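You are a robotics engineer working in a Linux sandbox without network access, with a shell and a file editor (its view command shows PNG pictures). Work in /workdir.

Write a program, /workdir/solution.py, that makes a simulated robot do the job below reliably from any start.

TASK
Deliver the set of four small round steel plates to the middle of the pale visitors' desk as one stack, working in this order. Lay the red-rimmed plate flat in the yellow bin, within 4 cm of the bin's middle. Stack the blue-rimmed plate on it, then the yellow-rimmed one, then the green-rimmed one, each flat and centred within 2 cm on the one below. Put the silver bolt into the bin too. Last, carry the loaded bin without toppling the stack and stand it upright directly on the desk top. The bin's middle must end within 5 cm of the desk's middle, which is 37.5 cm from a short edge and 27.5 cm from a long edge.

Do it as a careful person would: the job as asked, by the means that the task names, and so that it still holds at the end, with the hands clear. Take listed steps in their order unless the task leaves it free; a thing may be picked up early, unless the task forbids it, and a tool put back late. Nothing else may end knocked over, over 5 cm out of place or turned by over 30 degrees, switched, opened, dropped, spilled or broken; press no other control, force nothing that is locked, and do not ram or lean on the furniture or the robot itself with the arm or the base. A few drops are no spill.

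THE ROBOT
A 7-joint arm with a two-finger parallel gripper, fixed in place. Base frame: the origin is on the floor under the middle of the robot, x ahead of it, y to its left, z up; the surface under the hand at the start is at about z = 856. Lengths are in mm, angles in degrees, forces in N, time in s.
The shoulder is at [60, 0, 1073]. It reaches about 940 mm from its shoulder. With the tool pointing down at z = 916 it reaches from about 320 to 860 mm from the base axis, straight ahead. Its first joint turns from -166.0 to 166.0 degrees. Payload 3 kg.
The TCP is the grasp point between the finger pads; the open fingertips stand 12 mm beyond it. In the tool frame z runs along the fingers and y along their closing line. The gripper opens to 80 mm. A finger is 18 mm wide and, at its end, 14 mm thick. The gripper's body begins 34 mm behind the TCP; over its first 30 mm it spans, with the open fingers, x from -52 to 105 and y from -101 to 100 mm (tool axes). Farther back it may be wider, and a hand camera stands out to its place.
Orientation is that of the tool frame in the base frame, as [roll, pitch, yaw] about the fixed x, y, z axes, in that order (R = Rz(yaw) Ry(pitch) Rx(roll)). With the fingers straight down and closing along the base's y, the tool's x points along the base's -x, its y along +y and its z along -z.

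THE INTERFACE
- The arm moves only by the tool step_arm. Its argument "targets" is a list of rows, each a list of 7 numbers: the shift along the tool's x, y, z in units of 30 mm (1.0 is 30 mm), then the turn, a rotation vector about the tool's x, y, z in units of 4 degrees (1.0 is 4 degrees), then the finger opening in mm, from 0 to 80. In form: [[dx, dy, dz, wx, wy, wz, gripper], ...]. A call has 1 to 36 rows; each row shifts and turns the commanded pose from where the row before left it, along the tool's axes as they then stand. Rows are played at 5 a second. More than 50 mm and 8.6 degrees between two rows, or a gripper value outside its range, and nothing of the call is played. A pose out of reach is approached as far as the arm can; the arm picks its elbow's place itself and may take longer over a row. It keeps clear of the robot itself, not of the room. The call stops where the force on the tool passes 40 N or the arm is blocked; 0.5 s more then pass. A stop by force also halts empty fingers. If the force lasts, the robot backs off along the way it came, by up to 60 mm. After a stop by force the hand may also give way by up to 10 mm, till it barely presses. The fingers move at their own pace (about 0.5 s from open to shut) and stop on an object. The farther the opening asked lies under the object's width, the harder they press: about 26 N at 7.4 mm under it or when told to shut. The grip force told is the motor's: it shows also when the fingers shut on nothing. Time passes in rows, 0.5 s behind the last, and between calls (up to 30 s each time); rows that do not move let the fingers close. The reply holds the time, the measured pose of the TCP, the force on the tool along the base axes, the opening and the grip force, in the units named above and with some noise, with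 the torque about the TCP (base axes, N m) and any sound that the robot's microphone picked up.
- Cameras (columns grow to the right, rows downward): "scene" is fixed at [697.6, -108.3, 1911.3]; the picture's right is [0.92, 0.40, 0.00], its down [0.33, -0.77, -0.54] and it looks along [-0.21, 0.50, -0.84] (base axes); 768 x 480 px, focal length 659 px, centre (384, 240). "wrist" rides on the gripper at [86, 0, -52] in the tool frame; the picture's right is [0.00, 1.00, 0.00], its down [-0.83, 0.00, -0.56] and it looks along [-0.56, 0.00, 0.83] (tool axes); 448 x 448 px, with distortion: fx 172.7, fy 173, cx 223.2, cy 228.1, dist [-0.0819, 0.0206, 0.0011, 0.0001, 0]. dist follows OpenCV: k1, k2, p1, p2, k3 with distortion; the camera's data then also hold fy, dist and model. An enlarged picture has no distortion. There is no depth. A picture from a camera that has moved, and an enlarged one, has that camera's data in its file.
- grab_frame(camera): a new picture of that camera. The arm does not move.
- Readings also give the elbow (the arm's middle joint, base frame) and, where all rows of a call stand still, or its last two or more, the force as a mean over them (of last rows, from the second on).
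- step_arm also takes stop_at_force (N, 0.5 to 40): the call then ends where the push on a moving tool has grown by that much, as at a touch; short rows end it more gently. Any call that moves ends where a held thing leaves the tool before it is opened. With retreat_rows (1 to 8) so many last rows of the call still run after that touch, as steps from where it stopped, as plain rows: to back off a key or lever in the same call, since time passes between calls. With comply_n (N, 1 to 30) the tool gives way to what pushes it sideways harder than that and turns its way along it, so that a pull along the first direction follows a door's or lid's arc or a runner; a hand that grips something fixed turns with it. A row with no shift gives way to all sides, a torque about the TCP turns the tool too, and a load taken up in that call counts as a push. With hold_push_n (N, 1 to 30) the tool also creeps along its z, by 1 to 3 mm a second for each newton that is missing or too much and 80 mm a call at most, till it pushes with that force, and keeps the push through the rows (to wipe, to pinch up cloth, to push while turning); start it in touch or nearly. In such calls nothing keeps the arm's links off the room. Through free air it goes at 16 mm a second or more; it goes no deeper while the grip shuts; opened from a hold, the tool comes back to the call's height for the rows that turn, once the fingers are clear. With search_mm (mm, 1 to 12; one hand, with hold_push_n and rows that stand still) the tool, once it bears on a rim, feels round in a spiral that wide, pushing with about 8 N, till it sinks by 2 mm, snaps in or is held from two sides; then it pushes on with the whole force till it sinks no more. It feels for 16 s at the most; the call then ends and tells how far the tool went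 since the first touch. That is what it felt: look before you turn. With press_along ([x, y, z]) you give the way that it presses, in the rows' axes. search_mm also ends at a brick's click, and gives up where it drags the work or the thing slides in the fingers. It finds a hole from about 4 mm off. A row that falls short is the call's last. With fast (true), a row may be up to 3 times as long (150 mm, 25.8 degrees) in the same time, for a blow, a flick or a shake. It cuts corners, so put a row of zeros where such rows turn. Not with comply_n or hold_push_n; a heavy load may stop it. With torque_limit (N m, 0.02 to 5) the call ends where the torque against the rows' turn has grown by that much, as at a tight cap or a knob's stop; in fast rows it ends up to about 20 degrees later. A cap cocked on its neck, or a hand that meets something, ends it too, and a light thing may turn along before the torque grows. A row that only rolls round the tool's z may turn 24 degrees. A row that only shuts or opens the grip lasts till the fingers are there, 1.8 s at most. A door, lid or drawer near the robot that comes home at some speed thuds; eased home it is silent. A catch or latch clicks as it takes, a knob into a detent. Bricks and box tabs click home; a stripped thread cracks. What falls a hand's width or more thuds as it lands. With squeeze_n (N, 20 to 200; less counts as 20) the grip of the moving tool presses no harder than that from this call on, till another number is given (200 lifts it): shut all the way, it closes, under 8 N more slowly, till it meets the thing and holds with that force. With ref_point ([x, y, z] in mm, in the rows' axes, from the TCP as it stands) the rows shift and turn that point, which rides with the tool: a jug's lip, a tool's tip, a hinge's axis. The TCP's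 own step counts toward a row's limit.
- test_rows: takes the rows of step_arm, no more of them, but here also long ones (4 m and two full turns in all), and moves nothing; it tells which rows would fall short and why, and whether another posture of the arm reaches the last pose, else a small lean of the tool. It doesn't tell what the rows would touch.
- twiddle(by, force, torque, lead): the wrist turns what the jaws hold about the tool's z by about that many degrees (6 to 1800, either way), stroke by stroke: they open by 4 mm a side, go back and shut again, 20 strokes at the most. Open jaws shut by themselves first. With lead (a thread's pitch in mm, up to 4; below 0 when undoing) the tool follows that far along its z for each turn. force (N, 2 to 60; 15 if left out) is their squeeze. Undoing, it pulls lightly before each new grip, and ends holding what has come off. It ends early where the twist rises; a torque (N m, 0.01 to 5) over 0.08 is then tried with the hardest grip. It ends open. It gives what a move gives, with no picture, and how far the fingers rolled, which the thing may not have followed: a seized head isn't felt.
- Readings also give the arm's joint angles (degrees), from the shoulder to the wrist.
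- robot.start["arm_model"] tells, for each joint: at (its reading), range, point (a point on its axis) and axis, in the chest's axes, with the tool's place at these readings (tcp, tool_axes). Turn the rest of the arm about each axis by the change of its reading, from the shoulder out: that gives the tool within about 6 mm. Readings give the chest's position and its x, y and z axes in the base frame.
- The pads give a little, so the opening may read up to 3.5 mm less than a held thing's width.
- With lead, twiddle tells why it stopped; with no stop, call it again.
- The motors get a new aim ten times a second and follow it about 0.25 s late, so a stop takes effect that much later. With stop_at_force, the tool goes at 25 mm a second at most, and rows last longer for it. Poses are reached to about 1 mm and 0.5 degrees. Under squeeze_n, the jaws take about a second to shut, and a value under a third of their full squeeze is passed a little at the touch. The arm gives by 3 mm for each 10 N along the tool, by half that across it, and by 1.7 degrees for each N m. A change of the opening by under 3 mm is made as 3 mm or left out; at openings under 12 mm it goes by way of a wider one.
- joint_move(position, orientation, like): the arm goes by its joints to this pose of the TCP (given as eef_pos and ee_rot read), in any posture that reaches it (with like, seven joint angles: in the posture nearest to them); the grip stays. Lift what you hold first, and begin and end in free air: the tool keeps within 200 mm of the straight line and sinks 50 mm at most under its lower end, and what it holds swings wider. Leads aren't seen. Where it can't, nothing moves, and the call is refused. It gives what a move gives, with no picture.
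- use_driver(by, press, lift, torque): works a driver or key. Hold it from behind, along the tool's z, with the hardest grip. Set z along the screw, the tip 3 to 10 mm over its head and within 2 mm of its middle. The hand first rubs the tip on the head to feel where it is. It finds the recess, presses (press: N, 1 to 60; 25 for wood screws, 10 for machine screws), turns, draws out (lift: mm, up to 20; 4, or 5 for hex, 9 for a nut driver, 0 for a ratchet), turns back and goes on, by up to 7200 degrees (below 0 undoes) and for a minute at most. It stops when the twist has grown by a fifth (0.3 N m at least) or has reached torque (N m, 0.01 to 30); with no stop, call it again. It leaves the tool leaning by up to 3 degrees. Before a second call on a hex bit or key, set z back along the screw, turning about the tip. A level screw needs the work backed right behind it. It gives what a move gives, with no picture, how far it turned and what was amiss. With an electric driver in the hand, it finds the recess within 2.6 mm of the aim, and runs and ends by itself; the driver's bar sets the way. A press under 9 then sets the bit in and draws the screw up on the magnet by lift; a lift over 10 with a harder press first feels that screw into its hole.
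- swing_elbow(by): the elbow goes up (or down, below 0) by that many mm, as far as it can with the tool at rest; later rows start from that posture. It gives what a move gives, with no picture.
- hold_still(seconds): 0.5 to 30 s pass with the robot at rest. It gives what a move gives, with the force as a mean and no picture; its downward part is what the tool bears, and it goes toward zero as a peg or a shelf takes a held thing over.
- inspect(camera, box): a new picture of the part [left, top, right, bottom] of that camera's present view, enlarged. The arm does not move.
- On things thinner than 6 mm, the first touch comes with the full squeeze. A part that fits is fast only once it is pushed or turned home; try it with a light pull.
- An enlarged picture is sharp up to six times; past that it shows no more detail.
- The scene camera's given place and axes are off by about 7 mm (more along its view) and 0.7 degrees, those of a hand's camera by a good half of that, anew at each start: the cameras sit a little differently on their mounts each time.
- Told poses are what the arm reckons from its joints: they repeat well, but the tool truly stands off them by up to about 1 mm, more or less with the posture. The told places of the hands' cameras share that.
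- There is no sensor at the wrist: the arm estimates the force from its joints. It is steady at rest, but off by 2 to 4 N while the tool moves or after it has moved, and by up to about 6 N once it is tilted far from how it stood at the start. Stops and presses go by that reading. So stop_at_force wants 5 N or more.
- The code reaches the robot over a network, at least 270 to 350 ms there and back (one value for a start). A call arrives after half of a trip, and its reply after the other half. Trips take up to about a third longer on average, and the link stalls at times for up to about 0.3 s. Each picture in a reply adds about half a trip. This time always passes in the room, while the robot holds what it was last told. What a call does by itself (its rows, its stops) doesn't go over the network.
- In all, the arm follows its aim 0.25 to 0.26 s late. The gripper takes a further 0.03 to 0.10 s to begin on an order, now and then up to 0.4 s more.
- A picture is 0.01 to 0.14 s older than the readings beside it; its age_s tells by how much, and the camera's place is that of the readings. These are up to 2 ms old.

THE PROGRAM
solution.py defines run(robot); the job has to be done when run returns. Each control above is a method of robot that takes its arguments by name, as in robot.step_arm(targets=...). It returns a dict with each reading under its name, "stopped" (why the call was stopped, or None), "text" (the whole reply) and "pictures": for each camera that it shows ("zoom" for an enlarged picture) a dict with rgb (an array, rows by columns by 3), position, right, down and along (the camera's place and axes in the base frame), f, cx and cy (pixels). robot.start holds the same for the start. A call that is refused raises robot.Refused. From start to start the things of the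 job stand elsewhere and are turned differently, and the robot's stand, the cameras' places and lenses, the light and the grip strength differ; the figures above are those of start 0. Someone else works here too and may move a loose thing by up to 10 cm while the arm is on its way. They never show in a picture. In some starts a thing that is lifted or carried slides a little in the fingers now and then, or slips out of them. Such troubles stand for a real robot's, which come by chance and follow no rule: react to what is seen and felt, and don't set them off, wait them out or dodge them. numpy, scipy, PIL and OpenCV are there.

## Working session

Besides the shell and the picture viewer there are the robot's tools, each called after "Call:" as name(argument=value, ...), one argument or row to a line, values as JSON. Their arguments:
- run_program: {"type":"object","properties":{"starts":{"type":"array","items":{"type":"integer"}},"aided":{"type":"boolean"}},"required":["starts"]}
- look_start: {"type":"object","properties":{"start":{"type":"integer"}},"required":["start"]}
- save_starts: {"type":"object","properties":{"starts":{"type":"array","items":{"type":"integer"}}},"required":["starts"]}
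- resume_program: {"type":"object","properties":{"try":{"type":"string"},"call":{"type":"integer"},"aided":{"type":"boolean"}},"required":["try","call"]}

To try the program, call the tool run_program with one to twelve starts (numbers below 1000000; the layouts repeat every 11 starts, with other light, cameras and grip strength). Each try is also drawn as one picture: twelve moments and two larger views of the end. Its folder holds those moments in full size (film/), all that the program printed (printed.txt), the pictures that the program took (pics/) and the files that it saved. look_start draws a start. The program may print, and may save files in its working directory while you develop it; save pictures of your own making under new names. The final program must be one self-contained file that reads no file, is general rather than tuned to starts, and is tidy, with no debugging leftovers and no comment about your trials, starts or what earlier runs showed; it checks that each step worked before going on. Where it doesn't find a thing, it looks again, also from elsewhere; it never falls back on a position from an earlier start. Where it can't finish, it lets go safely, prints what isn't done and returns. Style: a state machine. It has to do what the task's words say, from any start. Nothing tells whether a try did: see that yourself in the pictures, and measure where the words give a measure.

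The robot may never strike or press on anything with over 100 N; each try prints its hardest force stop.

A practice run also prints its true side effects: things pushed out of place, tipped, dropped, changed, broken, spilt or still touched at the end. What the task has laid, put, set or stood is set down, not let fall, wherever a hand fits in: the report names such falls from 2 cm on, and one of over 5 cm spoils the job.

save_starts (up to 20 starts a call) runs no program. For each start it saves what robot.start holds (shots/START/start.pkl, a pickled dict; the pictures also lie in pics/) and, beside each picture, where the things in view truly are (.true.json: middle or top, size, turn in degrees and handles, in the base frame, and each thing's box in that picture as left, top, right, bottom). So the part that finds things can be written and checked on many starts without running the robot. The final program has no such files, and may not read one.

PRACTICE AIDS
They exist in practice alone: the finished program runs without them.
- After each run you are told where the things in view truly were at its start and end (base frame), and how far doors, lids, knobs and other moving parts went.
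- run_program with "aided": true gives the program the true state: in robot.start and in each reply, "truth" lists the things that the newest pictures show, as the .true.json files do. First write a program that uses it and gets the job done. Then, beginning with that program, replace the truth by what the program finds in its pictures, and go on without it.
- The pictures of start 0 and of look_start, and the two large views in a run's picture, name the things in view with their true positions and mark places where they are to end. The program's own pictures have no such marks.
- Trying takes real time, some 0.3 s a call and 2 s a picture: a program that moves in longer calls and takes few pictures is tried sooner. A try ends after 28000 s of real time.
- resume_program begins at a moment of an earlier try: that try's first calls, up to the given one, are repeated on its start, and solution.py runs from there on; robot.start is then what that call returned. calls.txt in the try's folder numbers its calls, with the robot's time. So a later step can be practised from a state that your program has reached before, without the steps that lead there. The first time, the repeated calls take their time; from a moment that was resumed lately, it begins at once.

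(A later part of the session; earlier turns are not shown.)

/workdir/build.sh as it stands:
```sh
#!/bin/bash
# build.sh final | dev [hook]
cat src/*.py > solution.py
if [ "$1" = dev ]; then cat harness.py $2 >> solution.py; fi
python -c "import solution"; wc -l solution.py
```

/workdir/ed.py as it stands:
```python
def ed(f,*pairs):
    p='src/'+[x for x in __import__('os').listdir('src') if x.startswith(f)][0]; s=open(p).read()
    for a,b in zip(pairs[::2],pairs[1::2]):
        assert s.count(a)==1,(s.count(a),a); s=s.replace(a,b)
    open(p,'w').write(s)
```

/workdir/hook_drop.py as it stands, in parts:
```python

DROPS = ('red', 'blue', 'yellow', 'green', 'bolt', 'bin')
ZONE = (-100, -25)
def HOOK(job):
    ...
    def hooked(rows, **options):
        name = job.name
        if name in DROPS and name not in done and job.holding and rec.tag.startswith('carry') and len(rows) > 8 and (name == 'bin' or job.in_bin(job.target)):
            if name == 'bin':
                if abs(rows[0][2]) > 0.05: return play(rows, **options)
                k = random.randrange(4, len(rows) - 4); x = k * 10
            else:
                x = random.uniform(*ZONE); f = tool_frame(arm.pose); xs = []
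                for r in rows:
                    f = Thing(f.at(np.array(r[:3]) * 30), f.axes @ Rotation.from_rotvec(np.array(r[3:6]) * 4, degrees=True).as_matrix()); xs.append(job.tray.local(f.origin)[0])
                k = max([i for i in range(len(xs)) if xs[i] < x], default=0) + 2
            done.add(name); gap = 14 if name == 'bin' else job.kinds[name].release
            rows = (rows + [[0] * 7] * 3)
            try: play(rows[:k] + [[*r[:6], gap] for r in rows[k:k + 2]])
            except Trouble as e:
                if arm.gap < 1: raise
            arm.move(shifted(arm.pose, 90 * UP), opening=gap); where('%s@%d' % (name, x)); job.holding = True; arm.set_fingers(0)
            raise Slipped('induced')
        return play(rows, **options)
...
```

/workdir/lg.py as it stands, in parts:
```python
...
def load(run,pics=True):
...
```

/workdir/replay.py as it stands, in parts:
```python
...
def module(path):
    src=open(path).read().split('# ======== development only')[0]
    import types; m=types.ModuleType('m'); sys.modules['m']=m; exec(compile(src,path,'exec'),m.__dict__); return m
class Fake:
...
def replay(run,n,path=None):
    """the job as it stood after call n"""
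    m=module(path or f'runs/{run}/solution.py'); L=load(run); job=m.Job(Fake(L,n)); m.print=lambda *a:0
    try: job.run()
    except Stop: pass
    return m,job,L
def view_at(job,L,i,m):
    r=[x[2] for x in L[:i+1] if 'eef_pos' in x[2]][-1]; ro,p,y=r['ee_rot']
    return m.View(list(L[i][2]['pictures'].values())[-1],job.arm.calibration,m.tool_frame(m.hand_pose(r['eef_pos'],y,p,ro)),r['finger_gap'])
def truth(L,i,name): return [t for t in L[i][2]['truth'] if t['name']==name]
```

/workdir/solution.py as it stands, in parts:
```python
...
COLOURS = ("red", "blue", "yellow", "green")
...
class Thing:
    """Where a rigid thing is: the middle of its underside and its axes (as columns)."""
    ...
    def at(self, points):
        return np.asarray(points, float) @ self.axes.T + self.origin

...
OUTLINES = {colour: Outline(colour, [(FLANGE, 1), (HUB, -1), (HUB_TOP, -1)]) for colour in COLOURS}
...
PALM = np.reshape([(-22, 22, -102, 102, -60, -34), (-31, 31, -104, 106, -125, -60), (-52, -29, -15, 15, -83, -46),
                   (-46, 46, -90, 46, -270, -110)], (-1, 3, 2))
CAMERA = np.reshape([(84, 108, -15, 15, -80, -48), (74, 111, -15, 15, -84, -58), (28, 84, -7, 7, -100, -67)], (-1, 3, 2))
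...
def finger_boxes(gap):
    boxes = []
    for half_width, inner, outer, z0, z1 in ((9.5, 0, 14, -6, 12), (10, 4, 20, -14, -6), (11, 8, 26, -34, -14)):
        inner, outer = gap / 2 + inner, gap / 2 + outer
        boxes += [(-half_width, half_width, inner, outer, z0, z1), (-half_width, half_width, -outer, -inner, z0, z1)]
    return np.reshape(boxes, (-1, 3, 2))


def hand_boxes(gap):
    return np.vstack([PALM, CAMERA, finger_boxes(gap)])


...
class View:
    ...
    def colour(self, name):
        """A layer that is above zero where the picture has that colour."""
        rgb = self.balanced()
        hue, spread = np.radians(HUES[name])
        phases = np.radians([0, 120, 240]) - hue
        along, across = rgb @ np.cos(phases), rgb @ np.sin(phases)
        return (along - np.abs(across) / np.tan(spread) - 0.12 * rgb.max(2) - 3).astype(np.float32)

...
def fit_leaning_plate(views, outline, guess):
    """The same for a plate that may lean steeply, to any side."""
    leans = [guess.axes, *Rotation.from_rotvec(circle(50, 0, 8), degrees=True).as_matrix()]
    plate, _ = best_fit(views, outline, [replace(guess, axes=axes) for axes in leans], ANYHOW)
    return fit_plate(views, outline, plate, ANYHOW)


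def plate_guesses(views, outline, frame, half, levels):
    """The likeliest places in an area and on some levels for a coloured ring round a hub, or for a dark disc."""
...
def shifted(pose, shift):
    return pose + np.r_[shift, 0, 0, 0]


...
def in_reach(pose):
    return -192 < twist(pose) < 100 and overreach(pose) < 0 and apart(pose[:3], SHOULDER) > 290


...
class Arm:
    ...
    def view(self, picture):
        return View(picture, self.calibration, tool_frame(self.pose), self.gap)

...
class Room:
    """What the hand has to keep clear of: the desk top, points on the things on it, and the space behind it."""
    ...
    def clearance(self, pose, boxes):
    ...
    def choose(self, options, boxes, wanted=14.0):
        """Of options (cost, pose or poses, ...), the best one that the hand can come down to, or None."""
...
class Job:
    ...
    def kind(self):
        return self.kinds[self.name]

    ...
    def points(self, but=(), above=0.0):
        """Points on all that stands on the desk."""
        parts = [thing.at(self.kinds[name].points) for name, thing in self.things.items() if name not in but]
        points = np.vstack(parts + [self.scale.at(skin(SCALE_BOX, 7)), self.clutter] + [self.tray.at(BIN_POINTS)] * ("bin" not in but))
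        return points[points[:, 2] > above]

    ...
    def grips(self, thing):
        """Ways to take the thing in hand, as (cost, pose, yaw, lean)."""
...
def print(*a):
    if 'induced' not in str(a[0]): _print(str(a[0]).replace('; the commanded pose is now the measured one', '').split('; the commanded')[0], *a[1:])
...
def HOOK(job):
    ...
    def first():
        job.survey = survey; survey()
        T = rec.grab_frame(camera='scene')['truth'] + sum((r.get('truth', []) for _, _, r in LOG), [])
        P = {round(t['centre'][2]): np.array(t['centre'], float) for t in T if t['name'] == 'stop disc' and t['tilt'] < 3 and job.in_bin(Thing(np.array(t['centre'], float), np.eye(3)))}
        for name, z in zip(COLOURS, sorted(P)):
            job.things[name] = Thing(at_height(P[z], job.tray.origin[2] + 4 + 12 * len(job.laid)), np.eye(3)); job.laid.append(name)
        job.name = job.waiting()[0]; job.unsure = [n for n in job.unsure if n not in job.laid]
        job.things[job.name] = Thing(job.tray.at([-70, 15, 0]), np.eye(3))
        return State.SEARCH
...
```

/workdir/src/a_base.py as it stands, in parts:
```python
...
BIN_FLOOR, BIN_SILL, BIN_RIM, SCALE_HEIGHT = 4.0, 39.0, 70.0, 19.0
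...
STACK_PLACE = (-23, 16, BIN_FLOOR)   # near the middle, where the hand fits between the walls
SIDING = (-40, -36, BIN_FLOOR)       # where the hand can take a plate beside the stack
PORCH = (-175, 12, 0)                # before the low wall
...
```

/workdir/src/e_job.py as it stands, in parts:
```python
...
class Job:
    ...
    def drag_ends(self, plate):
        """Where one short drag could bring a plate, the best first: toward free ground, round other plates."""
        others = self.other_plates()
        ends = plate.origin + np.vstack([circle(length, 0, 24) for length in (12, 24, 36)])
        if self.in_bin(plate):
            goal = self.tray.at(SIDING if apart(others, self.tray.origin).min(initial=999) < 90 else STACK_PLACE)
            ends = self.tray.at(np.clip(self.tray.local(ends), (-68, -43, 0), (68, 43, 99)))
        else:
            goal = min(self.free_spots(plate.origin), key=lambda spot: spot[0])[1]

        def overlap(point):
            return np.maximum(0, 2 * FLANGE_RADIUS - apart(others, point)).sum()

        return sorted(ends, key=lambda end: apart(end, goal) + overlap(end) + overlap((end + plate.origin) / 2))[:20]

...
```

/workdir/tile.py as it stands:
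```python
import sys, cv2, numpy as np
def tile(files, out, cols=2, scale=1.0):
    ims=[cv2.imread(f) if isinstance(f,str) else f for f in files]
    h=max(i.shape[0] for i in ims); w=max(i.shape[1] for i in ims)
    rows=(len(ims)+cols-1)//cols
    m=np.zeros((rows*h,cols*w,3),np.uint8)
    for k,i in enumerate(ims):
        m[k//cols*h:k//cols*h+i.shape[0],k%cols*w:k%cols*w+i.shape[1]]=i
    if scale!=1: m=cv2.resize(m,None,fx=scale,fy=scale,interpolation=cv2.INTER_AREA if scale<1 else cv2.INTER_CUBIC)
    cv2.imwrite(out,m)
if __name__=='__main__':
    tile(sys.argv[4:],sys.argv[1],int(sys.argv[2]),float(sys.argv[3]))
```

View /tmp/t.png

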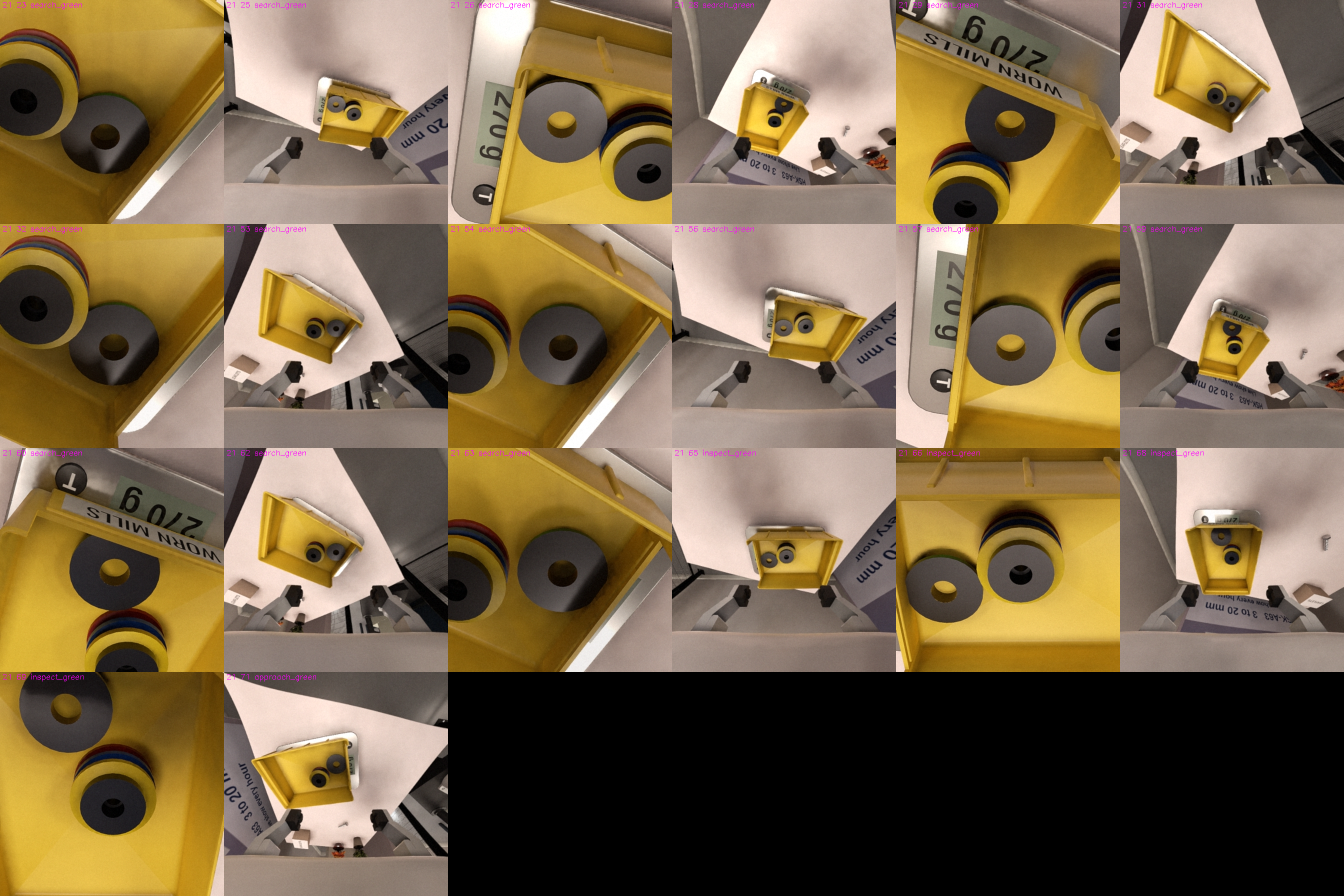

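View /tmp/t2.png

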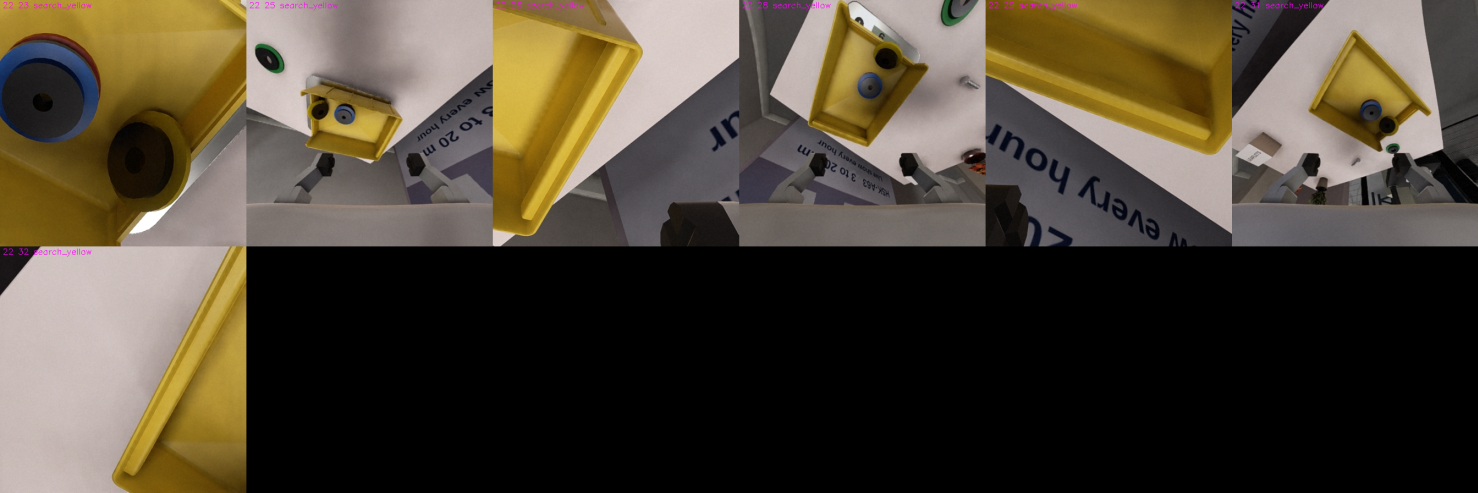

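```bash
cd /workdir; cp solution.py /tmp/old_sol.py; python - <<'EOF'
from ed import ed
ed('b','(high > 3) & (low < 0) if','(high > 3) & (low < 0.45 * high) if')
ed('c','''        masks = [view.colour(outline.colour) > 0 for view in views]
''','''        layers = [view.colour(outline.colour) for view in views]
        masks = [layer > 0.45 * cv2.dilate(np.maximum(layer, 0), np.ones((15, 15))) for layer in layers]
''')
ed('a','''def hand_boxes(gap):
    return np.vstack([PALM, CAMERA, finger_boxes(gap)])
''','''def hand_boxes(*gaps):
    return np.vstack([PALM, CAMERA, *map(finger_boxes, gaps)])
''')
ed('e','''        option = Room(self.desk, self.points([self.name])).choose(self.grips(thing), hand_boxes(kind.opening))
''','''        closing = hand_boxes(*np.linspace(kind.opening, kind.widths[1], 3))
        option = Room(self.desk, self.points([self.name])).choose(self.grips(thing), closing)
''')
EOF
./build.sh final
cat > t13.py <<'EOF'
from replay import *
import time
cases=[('019_start22',144,'yellow'),('025_start22',14,'yellow'),('019_start15',173,'yellow'),('019_start15',1021,'yellow'),('018_start21',317,'yellow'),('018_start22',333,'yellow'),('018_start15',31,'red'),('019_start15',572,'green'),('019_start15',993,'green'),('019_start21',306,'green')]
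M=[module('/tmp/old_sol.py'),module('solution.py')]
for run,c,name in cases:
    m0,job,L=replay(run.replace('025','019'),20); L=load(run)
    idx=[i for i in range(c,c+20) if 'pictures' in L[i][2] and L[i][0].split(':')[1].startswith('search')]
    T=truth(L,idx[0],'stop disc'); print(run,name,[(t['centre'],t['tilt']) for t in T if t['tilt']>5])
    for m in M:
        W=[view_at(job,L,i,m) for i in idx if 'wrist' in L[i][2]['pictures']][:3]
        Z=[view_at(job,L,i,m) for i in idx if 'zoom' in L[i][2]['pictures']][:3]
        o=m.OUTLINES[name]; out=[]
        for g in m.plate_guesses(W,o,job.desk,m.DESK_HALF-20,m.DESK_Z+12*np.arange(6)):
            p,s=m.fit_leaning_plate(W,o,g); p2,s2=m.fit_leaning_plate(Z,o,p); out.append('%s/%d s%d z%d/%d'%(p.at([0,0,6]).round().astype(int),p.tilt,s,s2,p2.tilt))
        print('   ',*out,sep='  ')
EOF
python t13.py
```

```text
1371 solution.py
019_start22 yellow [([641.0, 325.0, 903.0], 54)]
     [641 325 902]/52 s81 z60/51  [661 361 875]/66 s34 z24/54  [694 365 894]/29 s21 z11/20
     [641 325 902]/52 s141 z127/53  [663 372 875]/59 s31 z34/13  [694 365 894]/30 s21 z11/21
025_start22 yellow [([641.0, 325.0, 903.0], 54)]
     [664 376 876]/58 s30 z24/48  [673 371 893]/34 s26 z26/4  [657 262 893]/39 s35 z48/89
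     [641 325 902]/54 s121 z136/54  [659 362 882]/60 s34 z29/56  [693 361 895]/30 s22 z27/4
019_start15 yellow [([605.0, 262.0, 893.0], 22)]
     [604 262 893]/25 s116 z119/21  [634 296 895]/34 s41 z44/44  [648 276 892]/41 s29 z38/45
     [604 261 893]/23 s141 z153/21  [630 297 892]/39 s36 z46/27  [648 276 892]/39 s29 z41/27
019_start15 yellow [([473.0, 508.0, 883.0], 50), ([461.0, 518.0, 883.0], 50)]
     [469 508 892]/21 s83 z80/31  [498 483 887]/47 s50 z31/24  [460 359 887]/7 s34 z0/7
     [468 509 894]/19 s96 z109/26  [498 483 886]/44 s55 z39/25  [533 628 876]/10 s30 z0/10
018_start21 yellow [([464.0, 301.0, 862.0], 180)]
     [609 391 888]/29 s18 z18/7  [584 391 894]/33 s29 z19/6  [566 275 891]/55 s31 z21/87
     [574 392 877]/59 s30 z26/59  [609 392 888]/31 s20 z17/6  [568 266 896]/34 s34 z36/88
018_start22 yellow [([455.0, 434.0, 873.0], 136)]
     [457 438 885]/12 s76 z40/33  [489 404 880]/24 s47 z27/32  [537 517 876]/26 s18 z21/69
     [457 439 886]/14 s74 z45/4  [536 519 876]/25 s19 z23/69  [536 519 876]/25 s19 z24/69
018_start15 red [([581.0, 228.0, 899.0], 65)]
     [580 226 899]/60 s105 z116/64  [600 240 901]/68 s40 z119/64  [589 256 897]/49 s33 z52/69
     [580 226 899]/60 s116 z135/64  [583 233 883]/63 s67 z59/66  [612 199 865]/79 s26 z27/28
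019_start15 green [([642.0, 245.0, 898.0], 35)]
     [641 244 899]/33 s86 z75/34  [682 257 914]/7 s22 z21/11  [650 258 870]/65 s42 z48/58
     [641 244 899]/33 s83 z85/38  [675 269 901]/30 s29 z30/7  [650 258 870]/65 s41 z41/54
019_start15 green [([473.0, 508.0, 883.0], 50), ([461.0, 518.0, 883.0], 50)]
     [460 516 885]/49 s53 z72/48  [481 491 883]/48 s30 z49/62  [467 479 882]/71 s19 z33/32
     [460 516 885]/49 s53 z83/48  [481 491 883]/48 s30 z36/28  [489 495 884]/41 s26 z35/28
019_start21 green [([610.0, 304.0, 884.0], 180)]
   
   
```

```bash
cd /workdir; ./build.sh dev hook_resume.py
```

```text
1446 solution.py
```

Call:
resume_program(
  try="019_start21",
  call=306,
  aided=true,
)

```text
start 21: the program ran to its end; ended at 1228 s after 269 calls; force stops 0; side effects: none; picture: runs/027_start21/film.png
truly, at the start (base frame, mm): stop disc middle [356.0, 632.0, 862.0], turned 59.0 degrees; mill bin top [672.0, 337.0, 879.0], turned -45.0 degrees; stop disc middle [479.0, 391.0, 862.0], turned -97.0 degrees; stop disc middle [407.0, 175.0, 862.0], turned 128.0 degrees; stop disc middle [509.0, 198.0, 862.0], turned -51.0 degrees; bolt middle [417.0, 525.0, 865.0], turned 79.0 degrees; worn end mill bin middle [672.0, 337.0, 910.0], turned -45.0 degrees; visitor counter top [501.0, 484.0, 856.0], turned -64.0 degrees; bench scale tare button middle [637.0, 224.0, 875.0], slid to 0.2 (shut 0.0, open 2.0); bench scale middle [659.0, 324.0, 865.0], turned -45.0 degrees
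truly, at the end (base frame, mm): stop disc middle [653.0, 337.0, 884.0], turned -142.0 degrees; mill bin top [675.0, 337.0, 878.0], turned -44.0 degrees; stop disc middle [652.0, 337.0, 896.0], turned -102.0 degrees; stop disc middle [653.0, 336.0, 908.0], turned 114.0 degrees; stop disc middle [463.0, 195.0, 862.0], turned 34.0 degrees; bolt middle [417.0, 525.0, 865.0], turned 79.0 degrees; worn end mill bin middle [675.0, 337.0, 909.0], turned -44.0 degrees; visitor counter top [501.0, 484.0, 856.0], turned -64.0 degrees; bench scale tare button middle [637.0, 224.0, 875.0], slid to -0.0 (shut 0.0, open 2.0); bench scale middle [659.0, 324.0, 865.0], turned -45.0 degrees
truly, parts that move: bench scale tare button slides from 0 (shut) to 2 (open) mm: 0.2 at the start, -0 to 0.2 on the way, -0 at the end
Not done: the green-rimmed plate isn't stacked; the bolt isn't in the bin; the bin doesn't stand at the desk's middle
1228 s ?gre ~gre ?gre ~gre ?gre ~gre ?gre ~gre ?gre ~gre ?gre ~gre ?gre ~gre ?gre _gre turn_overgre give_upgre
```

Call:
resume_program(
  try="019_start22",
  call=144,
  aided=true,
)

```text
start 22: the program ran to its end; ended at 686 s after 216 calls; force stops 0; side effects: none; picture: runs/028_start22/film.png
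truly, at the start (base frame, mm): stop disc middle [349.0, 530.0, 862.0], turned -151.0 degrees; mill bin top [709.0, 371.0, 879.0], turned -45.0 degrees; stop disc middle [515.0, 582.0, 862.0], turned -4.0 degrees; stop disc middle [413.0, 246.0, 862.0], turned -5.0 degrees; stop disc middle [496.0, 282.0, 862.0], turned 147.0 degrees; bolt middle [431.0, 438.0, 865.0], turned 142.0 degrees; worn end mill bin middle [709.0, 371.0, 910.0], turned -45.0 degrees; visitor counter top [537.0, 519.0, 856.0], turned -64.0 degrees; potted plant middle [282.0, 633.0, 933.0], turned -45.0 degrees
truly, at the end (base frame, mm): stop disc middle [517.0, 517.0, 866.0], turned 69.0 degrees; mill bin top [539.0, 519.0, 860.0], turned -45.0 degrees; stop disc middle [517.0, 518.0, 878.0], turned -3.0 degrees; stop disc middle [516.0, 519.0, 890.0], turned 4.0 degrees; stop disc middle [516.0, 521.0, 902.0], turned 126.0 degrees; bolt middle [522.0, 459.0, 869.0], turned 134.0 degrees; worn end mill bin middle [539.0, 519.0, 891.0], turned -45.0 degrees; visitor counter top [537.0, 519.0, 856.0], turned -64.0 degrees; potted plant middle [282.0, 633.0, 933.0], turned -45.0 degrees; bench scale middle [696.0, 358.0, 865.0], turned -45.0 degrees; leaflet box middle [575.0, 780.0, 886.0], turned -64.0 degrees; bench scale tare button middle [674.0, 258.0, 875.0], slid to -0.0 (shut 0.0, open 2.0); bowl of dried flowers middle [325.0, 771.0, 911.0], turned -45.0 degrees
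truly, parts that move: bench scale tare button slides from 0 (shut) to 2 (open) mm: -0 at the start, -0 to -0 on the way, -0 at the end
Done: the loaded bin stands at the desk's middle.
682 s ?yel ~yel ?yel ~yel ?yel ~yel ?yel _yel _yel _gre _bol
```

```bash
cd /workdir; cat > /tmp/s.py <<'EOF'
import sys,pickle,numpy as np
run=sys.argv[1]; L=pickle.load(open(f'runs/{run}/log.pkl','rb'))
def loc(r,b):
    a=np.radians(b['yaw']+90); R=np.array([[np.cos(a),np.sin(a),0],[-np.sin(a),np.cos(a),0],[0,0,1]])
    return lambda p:(R@(np.array(p,float)-b['centre'])+[0,0,35]).round().astype(int).tolist()
last=None; b=None
for i,(t,kw,r) in enumerate(L):
    T=r.get('truth',[]); B=[x for x in T if x['name']=='worn end mill bin']
    if B: b=B[0]
    if 'drag' in t and 'eef_pos' in r and (kw.get('hold_push_n') or kw.get('stop_at_force')): print('  ',i,t,loc(r,b)(r['eef_pos']),np.round(r['ee_rot']).tolist(),r['force'],(r['stopped'] or '')[:30])
    if B and 'pictures' in r and ('search' in t or 'inspect' in t):
        P=[(loc(r,b)(x['centre']),x['tilt']) for x in T if x['name'] in('stop disc','bolt')]; P=[p for p in P if max(map(abs,p[0][:2]))<110]
        s=' '.join('%d,%d,%d/%d'%(*p,k) for p,k in P)
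        if s!=last and 'wrist' in r['pictures'] and 'inspect' in t: print(i,t[11:],b['centre'],s); last=s
EOF
python /tmp/s.py 027_start21 | cut -c1-150 | head -40;  grep -A4 "turn_over" runs/027_start21/notes.txt | cut -c1-220; python /tmp/s.py 028_start22 | cut -c1-150 | head -14
```

```text
35 inspect_green [674.0, 337.0, 909.0] -15,16,10/0 -16,17,22/0 -15,16,34/0 -68,23,10/180
   42 step_arm:drag_green [-62, 27, 30] [172.0, 0.0, 135.0] [-0.7, -0.7, 0.0] stopped in row 8: the force on
   43 step_arm:drag_green [-61, -8, 30] [172.0, 0.0, 135.0] [0.3, -1.0, 8.4] 
65 inspect_green [675.0, 337.0, 909.0] -16,17,10/0 -16,17,22/0 -17,16,34/0 -67,-12,10/180
   72 step_arm:drag_green [-60, -8, 31] [-165.0, -0.0, -74.0] [-0.5, -0.6, 0.7] stopped in row 8: the force on
   73 step_arm:drag_green [-35, -32, 31] [-165.0, 0.0, -74.0] [-1.2, -0.9, 6.9] 
95 inspect_green [675.0, 337.0, 909.0] -16,17,10/0 -16,17,22/0 -17,16,34/0 -42,-36,10/180
   102 step_arm:drag_green [-46, -19, 30] [-172.0, -0.0, -60.0] [-0.4, 0.4, 4.8] 
   103 step_arm:drag_green [-43, -24, 30] [-172.0, -0.0, -60.0] [-2.5, 1.0, 8.0] 
125 inspect_green [675.0, 337.0, 909.0] -15,16,10/0 -16,17,22/0 -17,16,34/0 -37,-41,10/180
   132 step_arm:drag_green [-36, -31, 31] [-165.0, -0.0, -59.0] [1.5, -1.9, 6.3] 
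   133 step_arm:drag_green [-41, -22, 31] [-165.0, -0.0, -59.0] [2.3, -3.4, 7.9] 
155 inspect_green [675.0, 337.0, 909.0] -16,17,10/0 -16,17,22/0 -16,17,34/0 -41,-33,10/180
   162 step_arm:drag_green [-42, -22, 31] [-165.0, 0.0, -60.0] [-0.1, 0.0, 1.7] stopped in row 8: the force on
   163 step_arm:drag_green [-37, -30, 31] [-165.0, 0.0, -60.0] [-2.9, 1.9, 6.3] 
185 inspect_green [675.0, 337.0, 909.0] -15,16,10/0 -16,17,22/0 -17,16,34/0 -37,-41,10/180
   192 step_arm:drag_green [-37, -31, 31] [-165.0, 0.0, -60.0] [-0.5, -0.6, 6.3] 
   193 step_arm:drag_green [-42, -22, 31] [-165.0, -0.0, -60.0] [4.2, -3.0, 9.7] 
216 inspect_green [675.0, 337.0, 909.0] -15,16,10/0 -16,17,22/0 -16,17,34/0 -41,-33,10/180
   223 step_arm:drag_green [-42, -22, 31] [-165.0, 0.0, -59.0] [-0.6, 0.5, 1.0] stopped in row 8: the force on
   224 step_arm:drag_green [-37, -32, 31] [-165.0, 0.0, -59.0] [-1.9, 0.8, 6.8] 
246 inspect_green [675.0, 337.0, 909.0] -15,16,10/0 -16,17,22/0 -16,15,34/0 -35,-41,10/180
1208.9 call 258 turn_over green pose [469, 161, 875, 180, -22, 282] gap 61.8
   fingers 0 gap 49.8 pose [470.9, 158.0, 871.0, 179.7, 27.2, 281.3] joints [0.2, 0.6, 1.2] [([469.0, 165.0, 862.0], 180)]
   fingers 62 gap 49.8 pose [464.8, 185.0, 883.5, 180.2, -60.5, 281.3] joints [0.2, 0.7, 13.0] [([467.0, 174.0, 881.0], 69)]
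   fingers 62 gap 61.8 pose [464.7, 184.7, 883.5, 180.1, -60.6, 281.4] joints [0.8, -0.7, -1.5] [([463.0, 195.0, 862.0], 0)]
1225.5 call 268 give_up green pose [465, 185, 884, 180, -61, 281] gap 61.8
34 inspect_yellow [709.0, 372.0, 909.0] -22,15,10/0 -21,15,22/0 -81,16,29/54
   41 step_arm:drag_yellow [-82, 22, 57] [180.0, 0.0, 136.0] [1.6, 1.6, 7.7] 
   42 step_arm:drag_yellow [-67, -13, 31] [-180.0, 0.0, 136.0] [-2.0, -0.2, 0.5] 
64 inspect_yellow [709.0, 372.0, 909.0] -20,14,10/0 -19,15,22/0 -69,14,10/0
   71 step_arm:drag_yellow [-64, 23, 30] [-172.0, 0.0, 135.0] [0.2, 0.8, 0.4] stopped in row 8: the force on
   72 step_arm:drag_yellow [-61, -11, 30] [-172.0, 0.0, 135.0] [-2.9, 1.9, 8.9] 
94 inspect_yellow [709.0, 372.0, 909.0] -17,14,10/0 -17,14,22/0 -65,-22,10/0
   101 step_arm:drag_yellow [-58, -18, 31] [-165.0, 0.0, -60.0] [-2.3, -1.9, 6.0] 
   102 step_arm:drag_yellow [-39, -30, 31] [-165.0, 0.0, -60.0] [-1.9, -2.0, 6.4] 
124 inspect_yellow [710.0, 372.0, 909.0] -17,14,10/0 -17,14,22/0 -47,-34,10/0
156 inspect_yellow [710.0, 372.0, 909.0] -17,14,10/0 -17,14,22/0 -16,17,34/0
174 inspect_green [710.0, 372.0, 909.0] -17,14,10/0 -17,14,22/0 -16,17,34/0 -15,17,46/0
190 inspect_bolt [710.0, 372.0, 909.0] -17,14,10/0 -17,14,22/0 -16,17,34/0 -15,17,46/0 -55,-29,13/0
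210 inspect_bin [539.0, 519.0, 891.0] -17,14,10/0 -16,15,22/0 -16,16,34/0 -15,18,46/0 -54,-30,13/0
```

```bash
cd /workdir; cat > t14.py <<'EOF'
from replay import *
m=module('solution.py'); m0,j0,L=replay('019_start21',20)
job=m.Job(Fake(L,0)); job.desk,job.tray,job.scale,job.clutter=[m.Thing(t.origin,t.axes) if hasattr(t,'axes') else t for t in (j0.desk,j0.tray,j0.scale,j0.clutter)]
job.name='green'; job.things={n:m.Thing(job.tray.at([-20,16,4+12*i]),np.eye(3)) for i,n in enumerate(m.COLOURS[:3])}
room=m.Room(job.desk,job.points())
for kind in (m.PLATE,m.OVERTURNED):
    job.kinds['green']=kind; boxes=m.hand_boxes(*np.linspace(kind.opening,kind.widths[1],3))
    xs=range(-60,1,6); print('    ',*['%7d'%x for x in xs])
    for y in (-28,-32,-36,-40,-44):
        row=[]
        for x in xs:
            if np.hypot(x+20,y-16)<52: row.append('      .'); continue
            th=m.Thing(job.tray.at([x,y,4]),np.eye(3)); best=(-9,0)
            for c,p,yaw,lean in job.grips(th):
                if m.in_reach(p) and min((yaw-job.tray.yaw-90)%180,(90+job.tray.yaw-yaw)%180)<45:
                    cl=min(room.clearance(m.shifted(p,h*m.UP),boxes) for h in (0,20))
                    if cl>best[0]: best=(cl,lean)
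            row.append('%3.0f/%3d'%best)
        print('%4d'%y,*row)
EOF
time python t14.py
```

```text
         -60     -54     -48     -42     -36     -30     -24     -18     -12      -6       0
 -28  -4/-12  -3/-32   0/-22       .       .       .       .       .       .       .       .
 -32  -4/-22  -2/-22  -0/-32   3/-22       .       .       .       .       .       .  -6/  0
 -36  -4/-22  -3/-22  -1/-32   3/-22   8/-22   9/-22   6/-22   1/-22  -2/-32  -5/  0  -6/-32
 -40  -4/-32  -3/-22  -1/-32   3/-22   7/-22   9/-22   6/-22  -0/-22  -2/-32  -5/  0  -6/-32
 -44  -4/-32  -3/-22  -1/-12   2/-22   6/-22   6/-22   6/-22   0/-22  -2/-32  -7/-32  -6/  0
         -60     -54     -48     -42     -36     -30     -24     -18     -12      -6       0
 -28  -6/-22  -5/-12  -4/-22       .       .       .       .       .       .       .       .
 -32  -6/ 32  -5/-12  -5/-22  -1/-22       .       .       .       .       .       .  -7/-32
 -36  -6/-22  -5/-12  -4/-32  -3/-22   1/-22   7/-12   6/-12   1/-22  -3/-32  -8/-32  -7/-32
 -40  -6/-22  -5/-12  -4/-32  -3/-32   1/-22   5/-22   5/-22  -0/-22  -4/-32  -8/-32  -7/-32
 -44  -6/ 32  -5/-12  -5/-32  -3/-22   2/-22   5/-22   5/-22   0/-22  -4/-32  -8/-32  -7/-32
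real	4m42.087s
user	4m34.667s
sys	0m0.583s
```

```bash
cd /workdir; python - <<'EOF'
from ed import ed
ed('a','SIDING = (-40, -36, BIN_FLOOR)','SIDING = (-28, -39, BIN_FLOOR)')
ed('e','for length in (12, 24, 36)','for length in (7, 15, 25, 36)')
s=open('hook_drop.py').read().replace("DROPS = ('red', 'blue', 'yellow', 'green', 'bolt', 'bin')","DROPS = ('bolt', 'bin')").replace("ZONE = (-100, -25)","ZONE = (-135, -70)").replace("k = random.randrange(4, len(rows) - 4)","k = random.randrange(6, 15)")
open('hook_drop.py','w').write(s)
EOF
./build.sh dev hook_drop.py
```

```text
1448 solution.py
```

Call:
run_program(
  starts=[23,24,26,27,28,29],
  aided=true,
)

```text
start 23: the program ran to its end; ended at 962 s after 528 calls; force stops 0; side effects: bolt was dropped, not set down; bolt was let fall 6 cm into its place; picture: runs/029_start23/film.png
truly, at the start (base frame, mm): stop disc middle [292.0, 520.0, 862.0], turned 52.0 degrees; mill bin top [668.0, 340.0, 879.0], turned -45.0 degrees; stop disc middle [553.0, 414.0, 862.0], turned 119.0 degrees; stop disc middle [371.0, 226.0, 862.0], turned -158.0 degrees; stop disc middle [453.0, 97.0, 862.0], turned 23.0 degrees; bolt middle [693.0, 614.0, 865.0], turned -90.0 degrees; worn end mill bin middle [669.0, 340.0, 910.0], turned -45.0 degrees; visitor counter top [501.0, 484.0, 856.0], turned -64.0 degrees; potted plant middle [241.0, 603.0, 933.0], turned -45.0 degrees
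truly, at the end (base frame, mm): stop disc middle [566.0, 406.0, 877.0], turned 54.0 degrees; mill bin top [591.0, 411.0, 874.0], turned -45.0 degrees; stop disc middle [547.0, 424.0, 882.0], turned 106.0 degrees; stop disc middle [540.0, 433.0, 889.0], turned -154.0 degrees; stop disc middle [540.0, 436.0, 902.0], turned -71.0 degrees; bolt middle [563.0, 349.0, 885.0], turned -65.0 degrees; worn end mill bin middle [587.0, 415.0, 904.0], turned -45.0 degrees; visitor counter top [501.0, 484.0, 856.0], turned -64.0 degrees; bench scale middle [655.0, 327.0, 865.0], turned -45.0 degrees; bench scale tare button middle [634.0, 228.0, 875.0], slid to -0.0 (shut 0.0, open 2.0); potted plant middle [241.0, 603.0, 933.0], turned -45.0 degrees; leaflet box middle [540.0, 745.0, 886.0], turned -64.0 degrees
truly, parts that move: bench scale tare button slides from 0 (shut) to 2 (open) mm: 0.2 at the start, -0 to 2 on the way, -0 at the end
carry (green): stopped in row 10: the held thing left the tool
bolt@-104 -> s-23,17,9/0 s-23,17,21/0 s-23,18,33/0 s-23,17,45/0 b-64,-27,10/119
bin@100 -> s-28,121,2/11 s-30,147,8/37 s-29,155,17/37 s-28,161,27/37 b-70,82,10/116 w-6,112,29/11
grip_bin (bin): stopped in row 11: the force on the tool changed by as much as was asked
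grip_bin (bin): stopped in row 11: the force on the tool changed by as much as was asked
grip_bin (bin): stopped in row 10: the force on the tool changed by as much as was asked
grip_bin (bin): stopped in row 10: the force on the tool changed by as much as was asked
grip_bin (bin): stopped in row 11: the force on the tool changed by as much as was asked
grip_bin (bin): stopped in row 11: the force on the tool changed by as much as was asked
grip_bin (bin): stopped in row 11: the force on the tool changed by as much as was asked
grip_bin (bin): stopped in row 10: the force on the tool changed by as much as was asked
grip_bin (bin): stopped in row 10: the force on the tool changed by as much as was asked
grip_bin (bin): stopped in row 11: the force on the tool changed by as much as was asked
grip_bin (bin): stopped in row 10: the force on the tool changed by as much as was asked
grip_bin (bin): stopped in row 11: the force on the tool changed by as much as was asked
grip_bin (bin): stopped in row 10: the force on the tool changed by as much as was asked
grip_bin (bin): stopped in row 11: the force on the tool changed by as much as was asked
grip_bin (bin): stopped in row 10: the force on the tool changed by as much as was asked
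Not done: the bin doesn't stand at the desk's middle
961 s _red _red _blu _yel ?gre _gre _bol ?bol ?bol surveybin surveybin surveybin surveybin surveybin surveybin surveybin surveybin surveybin surveybin surveybin surveybin surveybin surveybin surveybin surveybin give_upbin

start 24: the program ran to its end; ended at 461 s after 262 calls; force stops 0; side effects: bolt was dropped, not set down; bolt was let fall 7 cm into its place; picture: runs/029_start24/film.png
truly, at the start (base frame, mm): stop disc middle [584.0, 437.0, 862.0], turned -76.0 degrees; mill bin top [723.0, 285.0, 879.0], turned -45.0 degrees; stop disc middle [501.0, 321.0, 862.0], turned -58.0 degrees; stop disc middle [436.0, 175.0, 862.0], turned -40.0 degrees; stop disc middle [402.0, 262.0, 862.0], turned 9.0 degrees; bolt middle [657.0, 529.0, 865.0], turned 106.0 degrees; worn end mill bin middle [724.0, 286.0, 910.0], turned -45.0 degrees; visitor counter top [501.0, 484.0, 856.0], turned -64.0 degrees; potted plant middle [296.0, 548.0, 933.0], turned -45.0 degrees; bowl of dried flowers middle [340.0, 685.0, 911.0], turned -45.0 degrees
truly, at the end (base frame, mm): stop disc middle [473.0, 484.0, 866.0], turned -76.0 degrees; mill bin top [502.0, 484.0, 860.0], turned -54.0 degrees; stop disc middle [471.0, 486.0, 878.0], turned -67.0 degrees; stop disc middle [471.0, 484.0, 890.0], turned -45.0 degrees; stop disc middle [469.0, 484.0, 902.0], turned 3.0 degrees; bolt middle [458.0, 429.0, 865.0], turned 134.0 degrees; worn end mill bin middle [502.0, 484.0, 891.0], turned -54.0 degrees; visitor counter top [501.0, 484.0, 856.0], turned -64.0 degrees; potted plant middle [296.0, 548.0, 933.0], turned -45.0 degrees; bowl of dried flowers middle [340.0, 685.0, 911.0],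 turned -45.0 degrees; leaflet box middle [540.0, 745.0, 886.0], turned -64.0 degrees; bench scale middle [710.0, 273.0, 865.0], turned -45.0 degrees; bench scale tare button middle [689.0, 173.0, 875.0], slid to -0.0 (shut 0.0, open 2.0)
truly, parts that move: bench scale tare button slides from 0 (shut) to 2 (open) mm: 0.2 at the start, -0 to 2 on the way, -0 at the end
carry (green): stopped in row 7: the held thing left the tool
set_down (bolt): stopped in row 6: the held thing left the tool
bolt@-108 -> s-23,17,9/0 s-24,17,21/0 s-25,17,33/0 s-27,18,45/0 b-67,-20,8/172
bin@130 -> s-32,148,-1/9 s-32,150,11/9 s-33,149,24/9 s-35,154,35/9 b-77,114,4/163 w-10,133,27/9
Done: the loaded bin stands at the desk's middle.
458 s _red _blu _yel ?gre _gre _bol ?bol ?bol ?bol surveybin

start 26: the program ran to its end; ended at 2521 s after 1272 calls; force stops 0; side effects: none; picture: runs/029_start26/film.png
truly, at the start (base frame, mm): stop disc middle [535.0, 456.0, 862.0], turned -110.0 degrees; mill bin top [669.0, 294.0, 879.0], turned -45.0 degrees; stop disc middle [470.0, 333.0, 862.0], turned 100.0 degrees; stop disc middle [351.0, 348.0, 862.0], turned 3.0 degrees; stop disc middle [470.0, 172.0, 862.0], turned -94.0 degrees; bolt middle [684.0, 489.0, 865.0], turned 77.0 degrees; worn end mill bin middle [669.0, 295.0, 910.0], turned -45.0 degrees; visitor counter top [501.0, 484.0, 856.0], turned -64.0 degrees; potted plant middle [242.0, 556.0, 933.0], turned -45.0 degrees; bowl of dried flowers middle [286.0, 694.0, 911.0], turned -45.0 degrees
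truly, at the end (base frame, mm): stop disc middle [463.0, 447.0, 875.0], turned 100.0 degrees; stop disc middle [464.0, 503.0, 876.0], turned -14.0 degrees; stop disc middle [482.0, 529.0, 877.0], turned -62.0 degrees; worn end mill bin middle [504.0, 485.0, 891.0], turned -46.0 degrees; bench scale tare button middle [634.0, 182.0, 875.0], slid to -0.0 (shut 0.0, open 2.0); bench scale middle [656.0, 281.0, 865.0], turned -45.0 degrees
truly, parts that move: bench scale tare button slides from 0 (shut) to 2 (open) mm: 0.2 at the start, -0 to 2 on the way, -0 at the end
carry (bolt): stopped in row 11: the held thing left the tool
bin@120 -> s-15,134,1/10 s-15,136,13/10 s-8,162,13/60 s-3,174,16/60 b-52,94,10/10 w8,123,28/10
Not done: the blue-rimmed plate isn't stacked; the yellow-rimmed plate isn't stacked; the green-rimmed plate isn't stacked; the bolt isn't in the bin
2520 s _red _blu _yel _gre _bol ?bol _bol surveybin ?gre ~yel ?yel ?bol ?bol ?bol ?bol ?bol ?bol ?bol ?bol ?bol ?bol ?bol ?bol ?bol ?bol ?bol give_upbol

start 27: the program ran to its end; ended at 975 s after 524 calls; force stops 0; side effects: none; picture: runs/029_start27/film.png
truly, at the start (base frame, mm): stop disc middle [404.0, 520.0, 862.0], turned -50.0 degrees; mill bin top [669.0, 269.0, 879.0], turned -45.0 degrees; stop disc middle [427.0, 339.0, 862.0], turned -24.0 degrees; stop disc middle [470.0, 196.0, 862.0], turned 34.0 degrees; stop disc middle [447.0, 30.0, 862.0], turned 128.0 degrees; bolt middle [561.0, 545.0, 865.0], turned -177.0 degrees; worn end mill bin middle [669.0, 269.0, 910.0], turned -45.0 degrees; visitor counter top [501.0, 413.0, 856.0], turned -64.0 degrees; potted plant middle [243.0, 531.0, 933.0], turned -45.0 degrees; bowl of dried flowers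 middle [286.0, 669.0, 911.0], turned -45.0 degrees
truly, at the end (base frame, mm): stop disc middle [563.0, 338.0, 874.0], turned -69.0 degrees; mill bin top [607.0, 324.0, 879.0], turned -45.0 degrees; stop disc middle [561.0, 341.0, 885.0], turned -22.0 degrees; stop disc middle [558.0, 345.0, 896.0], turned 7.0 degrees; stop disc middle [556.0, 349.0, 908.0], turned 126.0 degrees; bolt middle [528.0, 304.0, 876.0], turned 129.0 degrees; worn end mill bin middle [601.0, 330.0, 908.0], turned -45.0 degrees; visitor counter top [501.0, 413.0, 856.0], turned -64.0 degrees; bench scale middle [656.0, 256.0, 865.0], turned -45.0 degrees; bench scale tare button middle [634.0, 156.0, 875.0], slid to -0.0 (shut 0.0, open 2.0); potted plant middle [243.0, 531.0, 933.0], turned -45.0 degrees; leaflet box middle [540.0, 674.0, 886.0], turned -64.0 degrees
truly, parts that move: bench scale tare button slides from 0 (shut) to 2 (open) mm: 0.2 at the start, -0 to 2 on the way, -0 at the end
carry (blue): stopped in row 6: the held thing left the tool
grip (bolt): the fingers are 0 mm apart
bolt@-74 -> s-24,16,9/0 s-23,14,21/0 s-23,13,33/0 s-23,14,45/0 b-73,-29,11/60
bin@80 -> s-28,125,-1/15 s-28,129,10/15 s-28,134,21/15 s-28,137,33/15 b-77,126,1/63 w-6,93,34/15
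grip_bin (bin): stopped in row 9: the force on the tool changed by as much as was asked
grip_bin (bin): stopped in row 9: the force on the tool changed by as much as was asked
grip_bin (bin): stopped in row 10: the force on the tool changed by as much as was asked
grip_bin (bin): stopped in row 11: the force on the tool changed by as much as was asked
grip_bin (bin): stopped in row 10: the force on the tool changed by as much as was asked
grip_bin (bin): stopped in row 11: the force on the tool changed by as much as was asked
grip_bin (bin): stopped in row 10: the force on the tool changed by as much as was asked
grip_bin (bin): stopped in row 10: the force on the tool changed by as much as was asked
grip_bin (bin): stopped in row 9: the force on the tool changed by as much as was asked
grip_bin (bin): stopped in row 10: the force on the tool changed by as much as was asked
grip_bin (bin): stopped in row 10: the force on the tool changed by as much as was asked
grip_bin (bin): stopped in row 11: the force on the tool changed by as much as was asked
grip_bin (bin): stopped in row 9: the force on the tool changed by as much as was asked
grip_bin (bin): stopped in row 10: the force on the tool changed by as much as was asked
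Not done: the bin doesn't stand at the desk's middle
974 s _red ?blu _blu _yel _gre ?bol ?bol ?bol surveybin surveybin surveybin surveybin surveybin surveybin surveybin surveybin surveybin surveybin surveybin surveybin surveybin surveybin surveybin give_upbin

start 28: the program ran to its end; ended at 357 s after 197 calls; force stops 0; side effects: bolt was dropped, not set down; bolt was let fall 7 cm into its place; picture: runs/029_start28/film.png
truly, at the start (base frame, mm): stop disc middle [270.0, 317.0, 862.0], turned -131.0 degrees; mill bin top [631.0, 256.0, 879.0], turned -45.0 degrees; stop disc middle [404.0, 612.0, 862.0], turned -63.0 degrees; stop disc middle [423.0, 91.0, 862.0], turned -69.0 degrees; stop disc middle [387.0, 288.0, 862.0], turned -44.0 degrees; bolt middle [692.0, 531.0, 865.0], turned -115.0 degrees; worn end mill bin middle [631.0, 256.0, 910.0], turned -45.0 degrees; visitor counter top [466.0, 448.0, 856.0], turned -64.0 degrees; bench scale tare button middle [596.0, 144.0, 875.0], slid to 0.2 (shut 0.0, open 2.0); bench scale middle [618.0, 243.0, 865.0], turned -45.0 degrees
truly, at the end (base frame, mm): stop disc middle [441.0, 447.0, 866.0], turned -141.0 degrees; stop disc middle [441.0, 446.0, 878.0], turned -123.0 degrees; stop disc middle [438.0, 449.0, 890.0], turned -69.0 degrees; stop disc middle [438.0, 450.0, 902.0], turned -43.0 degrees; bolt middle [437.0, 385.0, 869.0], turned -46.0 degrees; worn end mill bin middle [469.0, 453.0, 891.0], turned -45.0 degrees; potted plant middle [204.0, 518.0, 933.0], turned -45.0 degrees; bowl of dried flowers middle [248.0, 655.0, 911.0], turned -45.0 degrees; bench scale middle [618.0, 243.0, 865.0], turned -45.0 degrees; leaflet box middle [505.0, 709.0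, 886.0], turned -64.0 degrees; bench scale tare button middle [596.0, 144.0, 875.0], slid to -0.0 (shut 0.0, open 2.0)
truly, parts that move: bench scale tare button slides from 0 (shut) to 2 (open) mm: 0.2 at the start, -0 to 2 on the way, -0 at the end
bolt@-104 -> s-24,16,9/0 s-24,16,21/0 s-24,16,33/0 s-24,16,45/0 b-71,-25,12/0
bin@120 -> s-12,136,0/10 s-12,138,12/10 s-13,141,24/10 s-14,145,35/10 b-59,97,10/10 w11,124,28/10
Done: the loaded bin stands at the desk's middle.
353 s _red _blu _yel _gre _bol ?bol ?bol surveybin

start 29: the program ran to its end; ended at 2796 s after 1362 calls; force stops 0; side effects: bolt was dropped, not set down; bolt was let fall 7 cm into its place; picture: runs/029_start29/film.png
truly, at the start (base frame, mm): stop disc middle [411.0, 418.0, 862.0], turned 141.0 degrees; mill bin top [659.0, 284.0, 879.0], turned -45.0 degrees; stop disc middle [501.0, 534.0, 862.0], turned 56.0 degrees; stop disc middle [414.0, 266.0, 862.0], turned 27.0 degrees; stop disc middle [484.0, 181.0, 862.0], turned -127.0 degrees; bolt middle [484.0, 403.0, 865.0], turned -141.0 degrees; worn end mill bin middle [659.0, 285.0, 910.0], turned -45.0 degrees; visitor counter top [501.0, 484.0, 856.0], turned -64.0 degrees; bench scale tare button middle [624.0, 172.0, 875.0], slid to 0.2 (shut 0.0, open 2.0)
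truly, at the end (base frame, mm): stop disc middle [467.0, 475.0, 866.0], turned 137.0 degrees; mill bin top [497.0, 481.0, 860.0], turned -46.0 degrees; stop disc middle [469.0, 428.0, 872.0], turned 93.0 degrees; stop disc middle [419.0, 466.0, 868.0], turned 166.0 degrees; worn end mill bin middle [497.0, 481.0, 891.0], turned -46.0 degrees; visitor counter top [501.0, 484.0, 856.0], turned -64.0 degrees; bench scale tare button middle [624.0, 172.0, 875.0], slid to -0.0 (shut 0.0, open 2.0); bench scale middle [646.0, 272.0, 865.0], turned -45.0 degrees
truly, parts that move: bench scale tare button slides from 0 (shut) to 2 (open) mm: 0.2 at the start, -0 to 2 on the way, -0 at the end
bolt@-107 -> s-23,16,9/0 s-24,17,21/0 s-25,18,33/0 s-26,16,45/0 b-82,-20,9/120
bin@110 -> s-10,125,2/11 s-12,127,13/11 s-13,130,25/11 s-13,147,34/11 b-70,99,6/118 w12,114,29/11
approach (blue): it isn't where it was
Not done: the blue-rimmed plate isn't stacked; the yellow-rimmed plate isn't stacked; the green-rimmed plate isn't stacked; the bolt isn't in the bin
2795 s _red _blu _yel _gre ?bol ?bol surveybin ?gre ~gre ?gre ~gre ?gre ?yel ?blu ~blu ?blu ?bol ?bol ?bol ?bol ?bol ?bol ?bol ?bol ?bol ?bol ?bol ?bol ?bol ?bol give_upbol
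```

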